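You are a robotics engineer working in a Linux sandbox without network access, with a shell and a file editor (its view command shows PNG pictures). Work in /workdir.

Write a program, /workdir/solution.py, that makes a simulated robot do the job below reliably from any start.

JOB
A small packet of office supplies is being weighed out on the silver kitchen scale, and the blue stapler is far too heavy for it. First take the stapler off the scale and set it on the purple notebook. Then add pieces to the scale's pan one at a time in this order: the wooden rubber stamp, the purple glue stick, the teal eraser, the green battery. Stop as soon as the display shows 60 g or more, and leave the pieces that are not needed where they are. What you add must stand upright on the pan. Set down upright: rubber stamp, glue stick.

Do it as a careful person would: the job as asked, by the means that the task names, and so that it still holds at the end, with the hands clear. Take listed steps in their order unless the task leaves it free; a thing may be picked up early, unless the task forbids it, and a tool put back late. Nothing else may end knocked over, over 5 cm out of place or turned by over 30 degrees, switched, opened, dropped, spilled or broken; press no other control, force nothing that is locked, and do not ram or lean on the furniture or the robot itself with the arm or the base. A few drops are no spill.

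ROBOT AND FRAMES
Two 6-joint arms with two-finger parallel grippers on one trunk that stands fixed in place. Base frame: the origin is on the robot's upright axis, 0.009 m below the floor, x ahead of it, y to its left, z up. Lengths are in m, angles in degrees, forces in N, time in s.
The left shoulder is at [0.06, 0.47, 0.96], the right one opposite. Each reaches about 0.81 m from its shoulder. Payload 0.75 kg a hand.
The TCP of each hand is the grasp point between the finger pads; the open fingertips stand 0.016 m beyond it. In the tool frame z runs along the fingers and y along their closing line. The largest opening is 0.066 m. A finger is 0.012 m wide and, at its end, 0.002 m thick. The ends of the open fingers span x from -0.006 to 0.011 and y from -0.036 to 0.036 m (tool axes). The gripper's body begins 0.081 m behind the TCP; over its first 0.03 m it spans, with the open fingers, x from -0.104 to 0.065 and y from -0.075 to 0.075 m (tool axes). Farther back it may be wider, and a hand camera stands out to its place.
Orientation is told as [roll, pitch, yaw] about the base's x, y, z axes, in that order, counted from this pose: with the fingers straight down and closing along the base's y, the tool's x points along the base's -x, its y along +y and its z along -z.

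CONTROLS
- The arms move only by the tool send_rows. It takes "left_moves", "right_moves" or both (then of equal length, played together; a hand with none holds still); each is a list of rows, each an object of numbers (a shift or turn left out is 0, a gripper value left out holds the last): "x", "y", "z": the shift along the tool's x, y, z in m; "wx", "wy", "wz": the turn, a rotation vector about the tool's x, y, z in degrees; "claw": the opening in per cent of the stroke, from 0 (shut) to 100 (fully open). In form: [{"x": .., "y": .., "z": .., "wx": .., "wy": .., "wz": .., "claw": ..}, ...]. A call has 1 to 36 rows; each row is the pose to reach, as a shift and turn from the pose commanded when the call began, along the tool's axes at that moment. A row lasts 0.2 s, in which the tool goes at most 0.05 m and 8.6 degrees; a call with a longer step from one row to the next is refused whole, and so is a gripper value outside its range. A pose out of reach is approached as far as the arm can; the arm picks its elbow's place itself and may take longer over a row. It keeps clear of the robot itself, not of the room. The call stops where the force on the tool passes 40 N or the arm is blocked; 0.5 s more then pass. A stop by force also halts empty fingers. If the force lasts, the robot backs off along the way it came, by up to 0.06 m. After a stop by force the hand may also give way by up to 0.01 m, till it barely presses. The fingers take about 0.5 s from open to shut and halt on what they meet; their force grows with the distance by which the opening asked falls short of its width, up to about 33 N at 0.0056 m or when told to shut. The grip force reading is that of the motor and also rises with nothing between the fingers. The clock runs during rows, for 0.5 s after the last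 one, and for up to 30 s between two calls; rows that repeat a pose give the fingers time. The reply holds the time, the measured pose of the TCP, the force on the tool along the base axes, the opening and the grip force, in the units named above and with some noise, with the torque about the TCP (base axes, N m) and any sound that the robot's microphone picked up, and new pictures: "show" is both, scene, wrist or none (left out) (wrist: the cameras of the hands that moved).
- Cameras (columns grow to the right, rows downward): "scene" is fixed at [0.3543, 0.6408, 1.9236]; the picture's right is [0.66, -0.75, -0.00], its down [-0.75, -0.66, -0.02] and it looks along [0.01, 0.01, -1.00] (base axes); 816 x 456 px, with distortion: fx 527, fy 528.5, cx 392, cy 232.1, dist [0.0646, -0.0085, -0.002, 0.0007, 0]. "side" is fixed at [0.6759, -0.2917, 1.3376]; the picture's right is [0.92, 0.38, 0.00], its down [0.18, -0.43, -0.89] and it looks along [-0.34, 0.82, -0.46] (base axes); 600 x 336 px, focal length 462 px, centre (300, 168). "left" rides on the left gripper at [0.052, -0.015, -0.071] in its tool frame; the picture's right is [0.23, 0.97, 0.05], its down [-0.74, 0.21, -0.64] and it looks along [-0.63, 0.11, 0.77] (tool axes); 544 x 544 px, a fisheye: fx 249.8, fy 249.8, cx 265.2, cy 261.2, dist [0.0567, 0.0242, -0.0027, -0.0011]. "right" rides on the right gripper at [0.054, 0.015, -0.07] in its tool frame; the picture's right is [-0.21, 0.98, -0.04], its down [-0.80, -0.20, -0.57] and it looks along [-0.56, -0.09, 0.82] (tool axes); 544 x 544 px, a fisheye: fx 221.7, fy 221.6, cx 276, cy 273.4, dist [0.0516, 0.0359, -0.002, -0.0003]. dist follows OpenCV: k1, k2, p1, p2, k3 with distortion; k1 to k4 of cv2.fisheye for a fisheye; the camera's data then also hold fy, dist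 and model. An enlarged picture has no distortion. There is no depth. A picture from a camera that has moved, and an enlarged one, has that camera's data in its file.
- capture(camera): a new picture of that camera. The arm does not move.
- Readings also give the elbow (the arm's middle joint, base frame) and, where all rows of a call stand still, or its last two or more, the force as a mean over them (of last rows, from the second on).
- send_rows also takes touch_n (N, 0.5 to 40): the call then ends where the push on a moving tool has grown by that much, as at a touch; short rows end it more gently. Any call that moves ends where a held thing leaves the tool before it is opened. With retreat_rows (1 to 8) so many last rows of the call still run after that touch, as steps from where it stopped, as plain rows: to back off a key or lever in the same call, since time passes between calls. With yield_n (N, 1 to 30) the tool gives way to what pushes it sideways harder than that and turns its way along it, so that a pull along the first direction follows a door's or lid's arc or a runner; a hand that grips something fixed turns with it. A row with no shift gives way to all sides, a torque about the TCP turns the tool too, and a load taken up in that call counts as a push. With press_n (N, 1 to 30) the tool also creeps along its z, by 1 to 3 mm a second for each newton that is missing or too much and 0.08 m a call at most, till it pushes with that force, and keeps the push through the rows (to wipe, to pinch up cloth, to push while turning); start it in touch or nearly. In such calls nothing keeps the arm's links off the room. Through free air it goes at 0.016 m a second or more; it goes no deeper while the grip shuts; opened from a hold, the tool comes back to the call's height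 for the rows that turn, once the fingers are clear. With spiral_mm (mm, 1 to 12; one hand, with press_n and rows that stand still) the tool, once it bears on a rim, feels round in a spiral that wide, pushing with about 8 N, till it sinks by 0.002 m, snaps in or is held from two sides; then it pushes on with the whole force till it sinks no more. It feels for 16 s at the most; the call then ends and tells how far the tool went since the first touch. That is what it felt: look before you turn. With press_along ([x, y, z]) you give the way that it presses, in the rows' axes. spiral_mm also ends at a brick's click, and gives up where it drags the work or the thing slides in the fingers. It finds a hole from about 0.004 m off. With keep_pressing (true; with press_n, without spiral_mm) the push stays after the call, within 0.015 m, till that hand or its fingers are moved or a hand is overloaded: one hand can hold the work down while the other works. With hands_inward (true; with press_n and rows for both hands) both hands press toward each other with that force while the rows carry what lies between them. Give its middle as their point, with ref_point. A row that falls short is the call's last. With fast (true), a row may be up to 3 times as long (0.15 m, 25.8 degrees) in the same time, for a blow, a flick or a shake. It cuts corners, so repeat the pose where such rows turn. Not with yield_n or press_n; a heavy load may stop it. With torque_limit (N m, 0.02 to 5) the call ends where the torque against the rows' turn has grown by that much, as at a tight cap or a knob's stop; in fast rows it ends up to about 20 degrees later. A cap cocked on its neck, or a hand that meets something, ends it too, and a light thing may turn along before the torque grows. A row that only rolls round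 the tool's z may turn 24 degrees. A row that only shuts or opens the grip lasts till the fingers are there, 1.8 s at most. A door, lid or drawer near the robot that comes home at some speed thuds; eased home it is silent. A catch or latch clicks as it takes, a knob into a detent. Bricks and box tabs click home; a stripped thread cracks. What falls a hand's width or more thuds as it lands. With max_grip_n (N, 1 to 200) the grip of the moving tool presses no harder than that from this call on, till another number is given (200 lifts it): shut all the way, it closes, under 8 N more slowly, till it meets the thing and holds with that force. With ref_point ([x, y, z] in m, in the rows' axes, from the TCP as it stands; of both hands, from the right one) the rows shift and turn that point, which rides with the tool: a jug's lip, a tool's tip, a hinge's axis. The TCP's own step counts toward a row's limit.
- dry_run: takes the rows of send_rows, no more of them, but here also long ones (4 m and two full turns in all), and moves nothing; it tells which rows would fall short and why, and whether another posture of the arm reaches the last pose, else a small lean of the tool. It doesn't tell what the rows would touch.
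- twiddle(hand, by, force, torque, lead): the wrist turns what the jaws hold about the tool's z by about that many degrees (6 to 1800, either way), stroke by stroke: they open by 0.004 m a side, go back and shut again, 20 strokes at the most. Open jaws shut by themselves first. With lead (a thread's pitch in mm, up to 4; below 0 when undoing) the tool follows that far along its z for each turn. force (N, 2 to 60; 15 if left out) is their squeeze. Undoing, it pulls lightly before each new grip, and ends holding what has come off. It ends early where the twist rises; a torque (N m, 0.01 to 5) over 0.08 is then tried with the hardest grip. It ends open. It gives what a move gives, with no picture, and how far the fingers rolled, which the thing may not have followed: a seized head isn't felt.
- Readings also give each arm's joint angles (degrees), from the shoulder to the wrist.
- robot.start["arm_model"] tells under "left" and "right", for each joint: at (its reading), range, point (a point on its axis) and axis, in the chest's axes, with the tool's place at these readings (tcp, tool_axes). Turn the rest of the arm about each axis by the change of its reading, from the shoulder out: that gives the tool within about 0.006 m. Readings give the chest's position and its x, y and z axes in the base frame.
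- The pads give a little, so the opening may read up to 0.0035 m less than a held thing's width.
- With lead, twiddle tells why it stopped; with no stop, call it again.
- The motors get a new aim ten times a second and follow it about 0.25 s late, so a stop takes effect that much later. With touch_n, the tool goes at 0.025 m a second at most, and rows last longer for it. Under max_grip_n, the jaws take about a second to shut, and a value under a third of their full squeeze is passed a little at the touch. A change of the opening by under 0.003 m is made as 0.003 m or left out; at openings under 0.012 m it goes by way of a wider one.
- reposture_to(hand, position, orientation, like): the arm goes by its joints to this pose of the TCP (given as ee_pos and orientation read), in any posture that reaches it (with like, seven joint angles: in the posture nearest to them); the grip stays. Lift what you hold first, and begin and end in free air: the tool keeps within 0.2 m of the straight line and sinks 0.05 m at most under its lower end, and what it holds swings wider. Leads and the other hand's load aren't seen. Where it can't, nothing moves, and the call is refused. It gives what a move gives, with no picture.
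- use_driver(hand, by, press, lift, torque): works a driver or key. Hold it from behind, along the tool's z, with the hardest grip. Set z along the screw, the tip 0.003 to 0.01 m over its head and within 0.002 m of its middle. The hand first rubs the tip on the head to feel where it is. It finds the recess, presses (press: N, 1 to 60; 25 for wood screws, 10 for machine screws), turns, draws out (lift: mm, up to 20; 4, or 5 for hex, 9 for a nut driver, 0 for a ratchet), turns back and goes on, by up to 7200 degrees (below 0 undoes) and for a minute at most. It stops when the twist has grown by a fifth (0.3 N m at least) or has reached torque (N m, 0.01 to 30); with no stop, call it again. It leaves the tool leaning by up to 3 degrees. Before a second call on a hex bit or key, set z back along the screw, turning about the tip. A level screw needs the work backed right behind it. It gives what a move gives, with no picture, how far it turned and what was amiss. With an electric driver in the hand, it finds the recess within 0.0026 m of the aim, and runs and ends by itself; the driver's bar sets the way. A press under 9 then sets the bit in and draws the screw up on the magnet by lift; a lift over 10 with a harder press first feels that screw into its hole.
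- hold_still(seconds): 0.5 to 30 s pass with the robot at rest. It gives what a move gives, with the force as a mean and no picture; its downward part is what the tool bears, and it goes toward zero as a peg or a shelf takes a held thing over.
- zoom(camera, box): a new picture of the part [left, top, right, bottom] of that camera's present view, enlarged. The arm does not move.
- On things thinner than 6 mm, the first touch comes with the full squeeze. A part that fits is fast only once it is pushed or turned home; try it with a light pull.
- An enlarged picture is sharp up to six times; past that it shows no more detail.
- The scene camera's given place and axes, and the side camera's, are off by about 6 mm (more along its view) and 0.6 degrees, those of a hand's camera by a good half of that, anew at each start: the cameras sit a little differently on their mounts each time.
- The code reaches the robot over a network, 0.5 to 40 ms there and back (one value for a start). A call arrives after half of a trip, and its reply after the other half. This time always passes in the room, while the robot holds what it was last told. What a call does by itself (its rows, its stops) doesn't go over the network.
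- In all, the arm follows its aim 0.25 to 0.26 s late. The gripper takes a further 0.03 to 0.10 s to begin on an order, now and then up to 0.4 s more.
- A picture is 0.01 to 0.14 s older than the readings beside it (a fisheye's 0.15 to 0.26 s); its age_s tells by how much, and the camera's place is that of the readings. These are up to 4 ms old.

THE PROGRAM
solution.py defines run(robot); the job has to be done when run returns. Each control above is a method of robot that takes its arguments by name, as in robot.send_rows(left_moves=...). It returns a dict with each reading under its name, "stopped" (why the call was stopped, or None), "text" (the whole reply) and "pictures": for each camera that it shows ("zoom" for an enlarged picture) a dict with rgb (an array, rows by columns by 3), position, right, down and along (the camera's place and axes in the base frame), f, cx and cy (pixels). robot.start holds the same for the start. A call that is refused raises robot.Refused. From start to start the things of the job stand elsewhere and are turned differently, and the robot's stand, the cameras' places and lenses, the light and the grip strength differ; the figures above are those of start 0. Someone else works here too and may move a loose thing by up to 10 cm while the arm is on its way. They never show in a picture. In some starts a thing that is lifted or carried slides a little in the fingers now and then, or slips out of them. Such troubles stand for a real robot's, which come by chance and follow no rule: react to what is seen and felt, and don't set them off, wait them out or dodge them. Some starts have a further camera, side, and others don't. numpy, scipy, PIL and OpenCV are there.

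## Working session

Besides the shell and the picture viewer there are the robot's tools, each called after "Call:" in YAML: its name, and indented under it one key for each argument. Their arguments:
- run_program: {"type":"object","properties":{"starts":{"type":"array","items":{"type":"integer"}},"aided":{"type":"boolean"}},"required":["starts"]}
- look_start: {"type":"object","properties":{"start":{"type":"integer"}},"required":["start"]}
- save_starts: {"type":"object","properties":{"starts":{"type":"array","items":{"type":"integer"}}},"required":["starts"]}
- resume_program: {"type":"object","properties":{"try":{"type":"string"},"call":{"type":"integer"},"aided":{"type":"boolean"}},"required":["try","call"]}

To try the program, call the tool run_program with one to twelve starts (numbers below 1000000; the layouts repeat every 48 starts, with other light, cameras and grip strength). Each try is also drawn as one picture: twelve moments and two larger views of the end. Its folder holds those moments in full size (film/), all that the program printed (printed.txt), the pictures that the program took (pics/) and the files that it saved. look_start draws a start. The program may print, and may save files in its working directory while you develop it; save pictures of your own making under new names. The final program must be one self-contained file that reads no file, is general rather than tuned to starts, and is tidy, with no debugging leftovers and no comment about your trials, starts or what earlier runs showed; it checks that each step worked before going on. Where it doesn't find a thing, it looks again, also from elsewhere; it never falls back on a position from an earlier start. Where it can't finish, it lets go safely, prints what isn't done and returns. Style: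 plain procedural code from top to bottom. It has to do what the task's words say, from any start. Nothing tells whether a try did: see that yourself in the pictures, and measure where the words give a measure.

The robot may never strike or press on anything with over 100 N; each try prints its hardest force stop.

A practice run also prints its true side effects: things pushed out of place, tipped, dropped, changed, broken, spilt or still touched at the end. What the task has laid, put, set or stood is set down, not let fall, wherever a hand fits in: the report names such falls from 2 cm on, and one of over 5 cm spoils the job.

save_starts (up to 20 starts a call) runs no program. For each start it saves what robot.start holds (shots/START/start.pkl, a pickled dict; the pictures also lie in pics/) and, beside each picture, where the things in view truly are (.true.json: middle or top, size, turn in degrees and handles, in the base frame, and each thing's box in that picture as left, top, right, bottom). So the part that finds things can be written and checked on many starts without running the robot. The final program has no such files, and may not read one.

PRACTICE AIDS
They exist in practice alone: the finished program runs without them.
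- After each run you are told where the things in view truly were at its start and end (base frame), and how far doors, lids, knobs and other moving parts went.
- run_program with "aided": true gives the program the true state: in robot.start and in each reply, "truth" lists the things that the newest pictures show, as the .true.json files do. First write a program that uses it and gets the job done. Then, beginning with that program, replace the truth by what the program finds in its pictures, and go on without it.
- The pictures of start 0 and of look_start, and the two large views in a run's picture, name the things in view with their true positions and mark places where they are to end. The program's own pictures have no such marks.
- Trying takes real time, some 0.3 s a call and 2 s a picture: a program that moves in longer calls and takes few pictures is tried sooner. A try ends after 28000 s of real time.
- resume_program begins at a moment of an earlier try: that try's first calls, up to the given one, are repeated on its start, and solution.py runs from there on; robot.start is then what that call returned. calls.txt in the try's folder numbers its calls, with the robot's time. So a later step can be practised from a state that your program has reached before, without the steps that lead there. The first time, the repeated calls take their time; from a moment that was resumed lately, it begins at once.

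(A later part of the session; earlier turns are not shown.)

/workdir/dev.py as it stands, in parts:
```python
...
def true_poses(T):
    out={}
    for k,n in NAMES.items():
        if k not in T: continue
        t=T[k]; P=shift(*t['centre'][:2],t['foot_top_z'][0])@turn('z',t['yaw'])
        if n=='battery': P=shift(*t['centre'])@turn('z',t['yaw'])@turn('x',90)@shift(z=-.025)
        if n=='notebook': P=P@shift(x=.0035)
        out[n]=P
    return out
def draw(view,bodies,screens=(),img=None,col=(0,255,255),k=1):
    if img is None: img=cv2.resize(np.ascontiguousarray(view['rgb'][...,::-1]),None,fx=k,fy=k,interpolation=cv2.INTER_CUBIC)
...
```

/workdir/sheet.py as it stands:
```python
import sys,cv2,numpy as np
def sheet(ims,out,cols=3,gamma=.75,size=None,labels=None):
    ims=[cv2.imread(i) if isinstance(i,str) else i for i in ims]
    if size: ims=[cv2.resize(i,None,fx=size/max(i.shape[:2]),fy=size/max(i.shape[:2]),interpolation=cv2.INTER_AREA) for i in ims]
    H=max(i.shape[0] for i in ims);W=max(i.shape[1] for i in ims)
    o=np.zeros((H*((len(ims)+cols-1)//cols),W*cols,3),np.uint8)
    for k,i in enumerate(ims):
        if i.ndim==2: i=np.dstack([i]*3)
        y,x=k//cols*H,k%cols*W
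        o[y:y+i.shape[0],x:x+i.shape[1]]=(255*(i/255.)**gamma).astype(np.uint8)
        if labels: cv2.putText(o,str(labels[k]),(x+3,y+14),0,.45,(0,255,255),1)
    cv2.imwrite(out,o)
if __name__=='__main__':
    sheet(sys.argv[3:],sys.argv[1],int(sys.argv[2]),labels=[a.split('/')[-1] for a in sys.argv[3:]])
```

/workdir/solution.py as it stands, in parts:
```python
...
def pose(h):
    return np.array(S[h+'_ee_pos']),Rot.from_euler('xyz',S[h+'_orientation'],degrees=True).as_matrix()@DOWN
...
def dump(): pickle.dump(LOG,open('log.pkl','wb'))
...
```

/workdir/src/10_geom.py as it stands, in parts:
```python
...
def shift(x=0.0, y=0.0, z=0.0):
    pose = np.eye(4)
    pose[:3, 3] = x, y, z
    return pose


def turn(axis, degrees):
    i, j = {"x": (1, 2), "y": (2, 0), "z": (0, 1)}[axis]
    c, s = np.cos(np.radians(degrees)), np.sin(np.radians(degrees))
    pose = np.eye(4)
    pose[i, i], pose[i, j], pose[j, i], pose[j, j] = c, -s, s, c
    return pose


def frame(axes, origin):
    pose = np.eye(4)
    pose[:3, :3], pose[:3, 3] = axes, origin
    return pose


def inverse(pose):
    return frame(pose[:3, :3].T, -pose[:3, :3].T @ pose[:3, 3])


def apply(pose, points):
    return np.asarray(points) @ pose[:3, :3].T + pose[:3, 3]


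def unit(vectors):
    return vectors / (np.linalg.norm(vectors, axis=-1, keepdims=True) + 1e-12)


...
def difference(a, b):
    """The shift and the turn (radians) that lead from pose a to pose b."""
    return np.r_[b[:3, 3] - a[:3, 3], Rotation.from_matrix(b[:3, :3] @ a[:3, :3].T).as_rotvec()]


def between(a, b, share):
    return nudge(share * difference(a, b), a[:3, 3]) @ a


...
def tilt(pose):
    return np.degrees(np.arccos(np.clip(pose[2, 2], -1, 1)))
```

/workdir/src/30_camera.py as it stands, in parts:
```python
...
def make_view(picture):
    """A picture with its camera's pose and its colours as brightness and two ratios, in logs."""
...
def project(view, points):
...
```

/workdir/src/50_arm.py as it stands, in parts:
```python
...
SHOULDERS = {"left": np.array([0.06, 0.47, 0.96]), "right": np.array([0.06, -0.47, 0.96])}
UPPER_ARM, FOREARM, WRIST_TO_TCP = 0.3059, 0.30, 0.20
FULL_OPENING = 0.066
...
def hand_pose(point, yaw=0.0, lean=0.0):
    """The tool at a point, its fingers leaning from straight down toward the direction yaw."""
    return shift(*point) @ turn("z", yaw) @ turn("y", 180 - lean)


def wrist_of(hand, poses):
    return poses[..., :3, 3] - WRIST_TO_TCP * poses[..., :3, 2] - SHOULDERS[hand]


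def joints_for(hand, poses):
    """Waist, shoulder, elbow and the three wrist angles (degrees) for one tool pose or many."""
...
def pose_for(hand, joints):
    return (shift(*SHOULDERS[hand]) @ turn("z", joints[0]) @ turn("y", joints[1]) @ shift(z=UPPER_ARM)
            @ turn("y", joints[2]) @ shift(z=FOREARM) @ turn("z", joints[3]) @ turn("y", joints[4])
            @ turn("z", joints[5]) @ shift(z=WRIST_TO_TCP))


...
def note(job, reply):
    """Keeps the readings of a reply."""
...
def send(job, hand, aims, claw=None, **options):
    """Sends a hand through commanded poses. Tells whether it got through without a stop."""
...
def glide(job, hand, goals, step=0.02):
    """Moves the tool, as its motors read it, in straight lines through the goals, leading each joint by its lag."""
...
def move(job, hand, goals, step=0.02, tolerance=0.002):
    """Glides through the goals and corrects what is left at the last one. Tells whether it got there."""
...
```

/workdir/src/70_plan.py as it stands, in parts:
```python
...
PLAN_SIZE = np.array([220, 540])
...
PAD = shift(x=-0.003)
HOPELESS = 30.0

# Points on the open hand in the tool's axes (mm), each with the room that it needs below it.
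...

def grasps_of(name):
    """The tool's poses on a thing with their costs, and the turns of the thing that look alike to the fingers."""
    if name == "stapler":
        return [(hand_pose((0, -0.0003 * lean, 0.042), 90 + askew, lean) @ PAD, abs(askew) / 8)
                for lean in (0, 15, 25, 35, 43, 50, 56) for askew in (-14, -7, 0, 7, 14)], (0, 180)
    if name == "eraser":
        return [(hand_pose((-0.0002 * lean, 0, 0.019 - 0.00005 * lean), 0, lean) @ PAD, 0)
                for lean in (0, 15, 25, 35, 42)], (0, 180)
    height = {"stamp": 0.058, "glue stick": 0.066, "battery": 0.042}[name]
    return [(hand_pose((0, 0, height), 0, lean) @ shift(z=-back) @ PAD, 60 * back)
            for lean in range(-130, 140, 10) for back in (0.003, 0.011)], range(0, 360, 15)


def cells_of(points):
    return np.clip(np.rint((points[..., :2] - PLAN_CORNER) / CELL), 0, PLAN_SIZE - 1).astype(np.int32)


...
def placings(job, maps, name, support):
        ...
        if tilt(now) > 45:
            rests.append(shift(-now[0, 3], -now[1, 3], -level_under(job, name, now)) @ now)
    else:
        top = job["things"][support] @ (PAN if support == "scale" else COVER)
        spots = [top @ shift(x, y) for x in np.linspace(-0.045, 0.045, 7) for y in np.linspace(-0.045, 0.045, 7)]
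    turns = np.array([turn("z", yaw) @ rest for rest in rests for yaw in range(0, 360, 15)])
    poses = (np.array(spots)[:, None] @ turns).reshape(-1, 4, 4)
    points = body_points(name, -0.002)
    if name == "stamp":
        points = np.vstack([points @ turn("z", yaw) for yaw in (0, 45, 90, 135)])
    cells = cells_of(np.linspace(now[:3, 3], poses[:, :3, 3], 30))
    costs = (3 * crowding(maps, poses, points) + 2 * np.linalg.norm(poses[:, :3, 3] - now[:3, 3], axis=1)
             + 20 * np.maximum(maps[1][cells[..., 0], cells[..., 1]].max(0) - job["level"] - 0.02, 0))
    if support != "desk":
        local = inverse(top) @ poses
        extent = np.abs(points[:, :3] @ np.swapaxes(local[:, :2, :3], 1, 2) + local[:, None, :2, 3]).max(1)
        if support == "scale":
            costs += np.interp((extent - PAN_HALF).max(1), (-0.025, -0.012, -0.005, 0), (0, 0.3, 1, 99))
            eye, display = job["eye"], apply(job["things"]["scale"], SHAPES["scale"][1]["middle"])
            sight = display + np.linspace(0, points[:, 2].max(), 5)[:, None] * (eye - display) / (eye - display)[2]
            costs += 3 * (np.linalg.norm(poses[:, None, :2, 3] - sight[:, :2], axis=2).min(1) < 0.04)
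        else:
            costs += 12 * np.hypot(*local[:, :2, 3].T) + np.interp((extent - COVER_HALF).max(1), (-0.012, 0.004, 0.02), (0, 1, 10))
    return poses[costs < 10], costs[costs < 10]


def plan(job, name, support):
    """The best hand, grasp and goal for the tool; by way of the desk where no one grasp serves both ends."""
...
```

```bash
cd /workdir && python - <<'E'
p='src/70_plan.py'; s=open(p).read()
a=s.index('def grasps_of'); b=s.index('def cells_of')
s=s[:a]+'''def grasps_of(name, lying):
    """The tool's poses on a thing with their costs, and the turns of the thing that are alike to the fingers."""
    if name == "stapler":
        return [(hand_pose((0, -0.0003 * lean, 0.042), 90 + askew, lean) @ PAD, abs(askew) / 8)
                for lean in (0, 15, 25, 35, 43, 50, 56) for askew in (-14, -7, 0, 7, 14)], (0, 180)
    if name == "eraser":
        return [(hand_pose((-0.0002 * lean, 0, 0.019 - 0.00005 * lean), 0, lean) @ PAD, 0)
                for lean in (0, 15, 25, 35, 42)], (0, 180)
    height = {"stamp": 0.058, "glue stick": 0.066, "battery": 0.042}[name]
    yaws, alike = (range(0, 180, 30), (0, 180)) if name == "stamp" else ((0,), range(0, 360, 15))
    leans, backs = (range(-130, 140, 10), (0.003, 0.011)) if lying else (range(0, 70, 10), (0.003,))
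    return [(hand_pose((0, 0, height), yaw, lean) @ shift(z=-back) @ PAD, 60 * back)
            for yaw in yaws for lean in leans for back in backs], alike


'''+s[b:]
s=s.replace('''    if name == "stamp":
        points = np.vstack([points @ turn("z", yaw) for yaw in (0, 45, 90, 135)])
''','')
s=s.replace('grasps_of(name)\n    starts','grasps_of(name, tilt(job["things"][name]) > 45)\n    starts')
s=s.replace('''.min(1) < 0.04)
''','''.min(1) < 0.04)
            for later in set(PIECES[PIECES.index(name) + 1:][:1]) & set(job["things"]):
                costs += 25 * (0.06 + local[:, :2, 3] @ unit((inverse(top) @ job["things"][later])[:2, 3]))
''').replace('(-0.025, -0.012, -0.005, 0), (0, 0.3, 1, 99)','(-0.02, -0.01, -0.005, 0), (0, 0.3, 1, 99)')
s=s.replace('HOPELESS = 30.0','HOPELESS = 30.0\nPIECES = ["stamp", "glue stick", "eraser", "battery"]')
open(p,'w').write(s)
E
python - <<'E'
import re
s=open('/workdir/dev.py').read()
s=s.replace("    return out\ndef draw","    if 'scale' not in out and 'stapler' in out: out['scale']=out['stapler']@shift(y=-.018,z=-.018)\n    return out\ndef draw")
open('/workdir/dev.py','w').write(s)
E
python tmp/plantest.py
```

```text
0 stapl l>no c1.3 l25 a-0 r0.49/0.46 [0 0] | stamp l>sc c2.8 l30  r0.33/0.50 [-30  33] | glue  l>sc c2.8 l30  r0.41/0.53 [30 48] 1s
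1 stapl l>no c5.9 l50 a14 r0.56/0.47 [0 0] | stamp l>sc c3.9 l40  r0.45/0.54 [-30  18] | glue  r>sc c4.5 l40  r0.47/0.55 [45 63] 1s
2 stapl l>no c4.4 l43 a7 r0.56/0.47 [0 0] | stamp l>sc c3.1 l30  r0.43/0.54 [-45  18] | glue  r>sc c3.2 l40  r0.48/0.52 [45 48] 1s
3 stapl l>no c5.6 l50 a14 r0.55/0.45 [0 0] | stamp l>sc c6.5 l40  r0.53/0.54 [-30  33] | glue  r>sc c4.0 l40  r0.47/0.55 [45 63] 2s
4 stapl l>no c1.6 l25 a0 r0.52/0.49 [0 0] | stamp l>sc c2.7 l30  r0.41/0.53 [-45  33] | glue  l>sc c3.1 l30  r0.40/0.54 [30 48] 0s
5 stapl l>no c2.0 l25 a0 r0.54/0.38 [0 0] | stamp l>sc c2.7 l20  r0.30/0.53 [-45  33] | glue  l>sc c3.0 l30  r0.50/0.54 [15 48] 1s
6 stapl l>no c5.9 l50 a14 r0.56/0.48 [0 0] | stamp l>sc c4.8 l40  r0.44/0.55 [-30 -12] | glue  r>sc c4.1 l40  r0.48/0.55 [30 48] 1s
7 stapl l>no c1.1 l15 a0 r0.49/0.46 [0 0] | stamp l>sc c2.2 l10  r0.27/0.54 [-30  33] | glue  l>sc c2.6 l20  r0.38/0.52 [45 63] 1s
8 stapl l>no c4.0 l50 a-0 r0.55/0.48 [0 0] | stamp r>sc c3.3 l30  r0.46/0.54 [15 33] | glue  r>sc c5.1 l40  r0.44/0.53 [-45 -27] 1s
9 stapl r>de c10.7 l50 a-7 r0.56/0.50 [-125 -126] | stapl l>no c1.1 l25 a-0 r0.48/0.46 [0 0] | stamp r>sc c4.6 l40  r0.47/0.54 [  0 -12] | glue  r>sc c6.5 l40  r0.48/0.56 [45 48] 1s
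10 stapl l>no c2.5 l35 a0 r0.54/0.42 [0 0] | stamp l>sc c2.8 l30  r0.36/0.51 [-30  33] | glue  l>sc c3.7 l30  r0.52/0.56 [30 48] 1s
11 stapl l>no c2.6 l43 a-0 r0.53/0.46 [0 0] | stamp l>sc c2.5 l20  r0.43/0.54 [-45   3] | glue  r>sc c3.8 l40  r0.48/0.54 [30 48] 1s
12 stapl r>no c6.0 l43 a0 r0.52/0.57 [-15 -30] | stamp r>sc c3.0 l30  r0.45/0.54 [-15   3] | glue  r>sc c4.3 l30  r0.35/0.56 [45 63] 1s
13 stapl l>no c1.1 l15 a-0 r0.50/0.46 [0 0] | stamp l>sc c2.1 l30  r0.37/0.48 [-45  33] | glue  l>sc c2.7 l20  r0.43/0.54 [30 63] 1s
14 stapl l>no c2.6 l43 a0 r0.53/0.47 [0 0] | stamp l>sc c2.6 l30  r0.49/0.51 [-45   3] | glue  r>sc c3.7 l40  r0.46/0.53 [30 48] 0s
15 stapl r>no c3.9 l43 a0 r0.52/0.56 [ 0 15] | stamp r>sc c2.5 l30  r0.42/0.54 [-30  33] | glue  r>sc c1.5 l20  r0.26/0.50 [ 30 -12] 0s
16 stapl l>no c3.8 l35 a7 r0.55/0.43 [0 0] | stamp l>sc c2.4 l30  r0.50/0.48 [-30  48] | glue  r>de c8.8 l30  r0.51/0.47 [ -86 -272] | glue  l>sc c3.3 l20  r0.41/0.49 [-45 -12] 1s
17 stapl l>no c2.2 l35 a0 r0.53/0.42 [0 0] | stamp l>sc c3.2 l30  r0.50/0.54 [-30  48] | glue  l>sc c4.2 l30  r0.56/0.48 [-30 -12] 1s
18 stapl r>no c4.7 l43 a0 r0.50/0.56 [-15 -30] | stamp r>sc c2.9 l30  r0.48/0.53 [-30  33] | glue  r>sc c3.1 l20  r0.30/0.53 [45 63] 1s
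19 stapl l>no c4.9 l50 a7 r0.55/0.50 [0 0] | stamp l>sc c3.7 l40  r0.48/0.54 [-30  33] | glue  r>sc c4.7 l40  r0.47/0.53 [45 33] 0s
20 stapl l>no c2.5 l35 a0 r0.54/0.42 [0 0] | stamp l>sc c2.5 l30  r0.46/0.50 [-45  33] | glue  r>sc c3.5 l40  r0.47/0.53 [30 48] 1s
21 stapl l>no c3.4 l43 a-0 r0.56/0.47 [0 0] | stamp r>sc c2.4 l30  r0.46/0.52 [-45   3] | glue  r>sc c2.9 l20  r0.30/0.52 [30 48] 1s
22 stapl l>no c2.5 l35 a-0 r0.54/0.43 [0 0] | stamp l>sc c2.9 l30  r0.33/0.53 [-45   3] | glue  r>sc c4.3 l40  r0.44/0.54 [30 33] 0s
23 stapl l>no c2.7 l43 a0 r0.54/0.47 [0 0] | stamp l>sc c3.6 l30  r0.49/0.54 [-30   3] | glue  r>sc c3.4 l30  r0.39/0.53 [45 48] 1s
24 stapl l>no c6.6 l56 a14 r0.56/0.45 [0 0] | stamp r>sc c3.3 l30  r0.44/0.54 [-15   3] | glue  r>sc c3.6 l30  r0.39/0.55 [45 48] 1s
25 stapl l>no c3.9 l43 a0 r0.56/0.46 [0 0] | stamp l>sc c2.5 l30  r0.43/0.52 [-45  33] | glue  r>sc c4.5 l40  r0.47/0.53 [30  3] 1s
26 stapl r>no c4.7 l43 a-0 r0.50/0.55 [-15 -30] | stamp r>sc c4.2 l30  r0.55/0.53 [-15  18] | glue  r>sc c3.3 l30  r0.36/0.55 [45 63] 1s
27 stapl l>no c6.0 l50 a14 r0.56/0.47 [0 0] | stamp l>sc c3.9 l40  r0.42/0.54 [-45 -12] | glue  r>sc c6.8 l40  r0.46/0.55 [30 18] 1s
28 stapl r>de c8.1 l43 a0 r0.56/0.54 [-153  -50] | stapl l>no c0.6 l0 a-0 r0.40/0.49 [0 0] | stamp r>sc c4.1 l40  r0.49/0.54 [-15  18] | glue  r>sc c4.8 l40  r0.47/0.54 [45 63] 1s
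29 stapl r>no c3.8 l43 a-0 r0.49/0.56 [  0 -30] | stamp r>sc c3.5 l40  r0.42/0.53 [-30  33] | glue  r>sc c3.6 l40  r0.47/0.54 [45 63] 0s
30 stapl r>no c3.9 l43 a0 r0.48/0.56 [  0 -30] | stamp r>sc c2.9 l30  r0.45/0.53 [-30  33] | glue  r>sc c2.9 l30  r0.37/0.52 [45 63] 1s
31 stapl l>no c2.6 l35 a-0 r0.54/0.43 [0 0] | stamp l>sc c2.2 l20  r0.38/0.53 [-45  33] | glue  r>sc c6.2 l40  r0.46/0.56 [ 45 -12] 1s
32 stapl l>no c2.9 l43 a0 r0.54/0.46 [0 0] | stamp l>sc c2.8 l30  r0.44/0.54 [-45  33] | glue  r>sc c3.3 l30  r0.35/0.54 [30 48] 1s
33 stapl l>no c5.4 l50 a7 r0.56/0.49 [0 0] | stamp l>sc c4.1 l40  r0.49/0.54 [-30   3] | glue  r>sc c3.8 l30  r0.34/0.54 [30 33] 1s
34 stapl r>no c6.0 l43 a0 r0.55/0.56 [-30 -30] | stamp r>sc c3.1 l30  r0.45/0.54 [-30  18] | glue  r>sc c3.3 l30  r0.36/0.51 [45 63] 1s
35 stapl l>no c4.8 l50 a7 r0.55/0.46 [0 0] | stamp r>sc c3.4 l30  r0.43/0.53 [-15   3] | glue  r>sc c3.6 l30  r0.39/0.53 [45 63] 1s
36 stapl l>no c1.2 l25 a-0 r0.47/0.45 [0 0] | stamp l>sc c2.5 l10  r0.30/0.54 [-30  33] | glue  l>sc c3.0 l20  r0.31/0.54 [30 63] 1s
37 stapl l>no c3.3 l43 a-0 r0.55/0.43 [0 0] | stamp l>sc c2.6 l20  r0.44/0.53 [-45   3] | glue  r>sc c4.5 l40  r0.45/0.54 [45 33] 1s
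38 stapl r>no c3.7 l43 a-0 r0.49/0.56 [  0 -15] | stamp r>sc c2.8 l30  r0.48/0.53 [-30  33] | glue  r>sc c1.0 l20  r0.37/0.50 [ 30 -12] 1s
39 stapl l>no c6.7 l56 a14 r0.56/0.49 [0 0] | stamp r>sc c3.9 l40  r0.46/0.54 [-15  33] | glue  r>sc c4.0 l20  r0.39/0.55 [ 30 -12] 1s
40 stapl l>no c2.2 l35 a0 r0.53/0.42 [0 0] | stamp l>sc c2.3 l20  r0.40/0.52 [-45   3] | glue  r>sc c4.1 l40  r0.47/0.54 [45 48] 1s
41 stapl l>no c2.5 l35 a0 r0.54/0.40 [0 0] | stamp l>sc c2.5 l20  r0.45/0.53 [-45  33] | glue  r>sc c4.6 l40  r0.48/0.53 [30  3] 1s
42 stapl l>no c2.1 l35 a-0 r0.52/0.42 [0 0] | stamp l>sc c3.0 l20  r0.42/0.53 [-30   3] | glue  r>sc c4.4 l40  r0.40/0.54 [30 63] 1s
43 stapl l>no c5.7 l50 a14 r0.55/0.45 [0 0] | stamp r>sc c3.4 l30  r0.44/0.54 [-15  18] | glue  r>sc c4.2 l30  r0.39/0.48 [ 45 -12] 1s
44 stapl r>no c5.1 l43 a-0 r0.51/0.56 [15 30] | stamp r>sc c2.7 l20  r0.46/0.53 [-15   3] | glue  r>sc c3.2 l20  r0.32/0.54 [45 63] 1s
45 stapl l>no c3.7 l43 a0 r0.56/0.50 [0 0] | stamp l>sc c3.1 l30  r0.45/0.54 [-45   3] | glue  r>sc c3.5 l30  r0.35/0.53 [30 48] 1s
46 stapl l>no c2.3 l35 a0 r0.54/0.43 [0 0] | stamp l>sc c2.2 l20  r0.41/0.54 [-45  18] | glue  r>sc c4.2 l40  r0.41/0.54 [45 48] 1s
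47 stapl l>no c6.5 l50 a14 r0.56/0.45 [0 0] | stamp l>sc c3.4 l40  r0.42/0.53 [-30  33] | glue  r>sc c3.5 l40  r0.48/0.53 [45 63] 1s
```

```bash
cd /workdir && python - <<'E'
p='src/70_plan.py'; s=open(p).read()
s=s.replace('''            for later in set(PIECES[PIECES.index(name) + 1:][:1]) & set(job["things"]):
                costs += 25 * (0.06 + local[:, :2, 3] @ unit((inverse(top) @ job["things"][later])[:2, 3]))
''','''            if name == "stamp" and "glue stick" in job["things"]:
                costs += 25 * (0.045 + local[:, :2, 3] @ unit((inverse(top) @ job["things"]["glue stick"])[:2, 3]))
''')
open(p,'w').write(s)
E
cat >> src/50_arm.py <<'E'
def swing(job, hand, goal):
    """Takes the empty hand to a goal on an arc round its shoulder, high over the desk."""
    ends = [job[hand]["pose"], goal]
    ends = [shift(z=max(0.0, job["level"] + 0.19 - pose[2, 3])) @ pose for pose in ends]
    first, last = (joints_for(hand, pose) for pose in ends)
    way = []
    for share in np.linspace(0, 1, 7):
        waist = turn("z", first[0] + share * (last[0] - first[0]))
        axes = (waist @ between(turn("z", -first[0]) @ ends[0], turn("z", -last[0]) @ ends[1], share))[:3, :3]
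        wrist = SHOULDERS[hand] + wrist_of(hand, pose_for(hand, first + share * (last - first)))
        way.append(frame(axes, wrist + WRIST_TO_TCP * axes[:, 2]))
    return move(job, hand, way + [goal], step=0.03, tolerance=0.008)


def grip(job, hand, opening, **options):
    """Works the fingers while the arm stands free of strain."""
    arm = job[hand]
    joints = joints_for(hand, arm["pose"])
    return send(job, hand, [arm["aim"]] * 3, claw=100 * opening / FULL_OPENING, **options)


E
cat > exp/e3.py <<'E'
import pickle
LOG=[]
NAMES={'kitchen scale':'scale','notebook':'notebook','stapler':'stapler','rubber stamp':'stamp','glue stick':'glue stick','eraser':'eraser','battery':'battery'}
class Spy:
    def __init__(s,r): s.r=r; s.start=r.start; s.Refused=r.Refused; s.tag=''
    def __getattr__(s,n):
        def f(**k):
            r=getattr(s.r,n)(**k); LOG.append((s.tag,n,k,r))
            if r.get('stopped'): print('STOP',s.tag,r['stopped'])
            return r
        return f
def level_under(job,name,now): return job['level']
def upd(job,r):
    for t in r['truth']:
        if t['name'] in NAMES:
            n=NAMES[t['name']]; P=shift(*t['centre'][:2],t['foot_top_z'][0])@turn('z',t['yaw'])
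            if n=='battery': P=shift(*t['centre'])@turn('z',t['yaw'])@turn('x',90)@shift(z=-.025)
            job['things'][n]=P
        if t['name']=='hole punch':
            c=cells_of(np.array(t['centre'])); cv2.circle(job['clutter'],(int(c[1]),int(c[0])),14,.085,-1)
def park(job):
    job['robot'].tag='park'
    far=job['things']['stapler'][1,3]>.25 and job['things']['scale'][1,3]>.25
    for h,w in (('left',-80 if far else 35),('right',-35)):
        g=shift(*SHOULDERS[h])@turn('z',w)@hand_pose((.24,0,.1))
        if np.linalg.norm(difference(job[h]['pose'],g)[:3])>.02: swing(job,h,g)
def zoom(job,cam,X,half,tag):
    R=job['robot']; R.tag=tag
    if cam not in R.start['pictures']: return
    v=make_view(R.start['pictures'][cam]); u=project(v,X); s=v['f']/np.linalg.norm(X-v['position']); H,W=v['rgb'].shape[:2]
    b=[int(max(0,u[0]-half*s)),int(max(0,u[1]-half*s)),int(min(W,u[0]+half*s)),int(min(H,u[1]+half*s))]
    try: return R.zoom(camera=cam,box=b)
    except R.Refused as e: print('refused',tag,e)
def survey(job,k):
    R=job['robot']; park(job); R.tag='scene %d'%k; upd(job,R.capture(camera='scene'))
    zoom(job,'scene',apply(job['things']['scale'],[0,-.086,.018]),.04,'display %d'%k)
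    for n,h in (('scale',.15),('notebook',.15))+((('stamp',.07),('glue stick',.08)) if k==0 else ()):
        zoom(job,'scene',job['things'][n][:3,3]+[0,0,.02],h,'zoom %s %d'%(n,k))
def look(job,h,tag):
    R=job['robot']; R.tag=tag; r=R.capture(camera=h); r['pose']=job[h]['pose']; r['opening']=job[h]['opening']; r['hand']=h; return r
def run(robot):
    R=Spy(robot); LOG.append(('start','start',{},robot.start))
    job={'robot':R,'things':{},'clutter':np.zeros(PLAN_SIZE),'eye':robot.start['pictures']['scene']['position'],'left':{},'right':{}}
    note(job,robot.start)
    for h in SHOULDERS: job[h].update(aim=hand_pose(job[h]['pose'][:3,3]+[0,0,.005]),sense=np.array([0,1,.6,0,0,0]),load=0)
    upd(job,robot.start); job['things'].setdefault('scale',job['things']['stapler']@shift(y=-.018,z=-.018)); job['level']=job['things']['scale'][2,3]
    try:
      k=0; survey(job,k)
      for n,sup in (('stapler','notebook'),('stamp','scale'),('glue stick','scale')):
        for attempt in range(3):
            b=plan(job,n,sup)
            if not b: print('noplan',n); break
            h=b['hand']; P=job['things'][n]; up={'stapler':.045,'stamp':.05,'glue stick':.06}[n]
            R.tag='swing '+n; swing(job,h,shift(z=up+.05)@b['take']); look(job,h,'over '+n)
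            move(job,h,[shift(z=up)@b['take']],.012); r=look(job,h,'hover '+n); upd(job,r)
            if np.linalg.norm((P-job['things'][n])[:3,3])>.005: print('moved',n); continue
            move(job,h,[b['take']],.008); look(job,h,'at '+n)
            grip(job,h,0); look(job,h,'gripped '+n); o=job[h]['opening']
            job[h]['load']=.21 if n=='stapler' else .03
            z=max(b['take'][2,3],b['put'][2,3])+.03
            move(job,h,[shift(z=z-b['take'][2,3])@b['take']],.008,.004); look(job,h,'lifted '+n)
            move(job,h,[shift(z=z-b['put'][2,3])@b['put']],.015); look(job,h,'carried '+n); o2=job[h]['opening']
            move(job,h,[shift(z=.008)@b['put']],.005); look(job,h,'low '+n)
            zs=[job[h]['pose'][2,3]]
            for j in range(6):
                g=b['put'].copy(); g[2,3]=zs[-1]-.004; glide(job,h,[g],.003); zs.append(job[h]['pose'][2,3])
                if zs[-2]-zs[-1]<.0015: break
            look(job,h,'down '+n); job[h]['load']=0
            grip(job,h,FULL_OPENING); look(job,h,'open '+n)
            print(n,h,b['on'],o,o2,((np.array(zs+[job[h]['pose'][2,3]])-b['put'][2,3])*1000).round(1))
            move(job,h,[shift(z=up+.01)@job[h]['pose']],.01,.006); look(job,h,'left '+n)
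            k+=1; survey(job,k)
            if b['on']==sup: break
    finally: pickle.dump(LOG,open('log.pkl','wb'))
E
cat src/*.py exp/e3.py > solution.py
```

```text
(no output)
```

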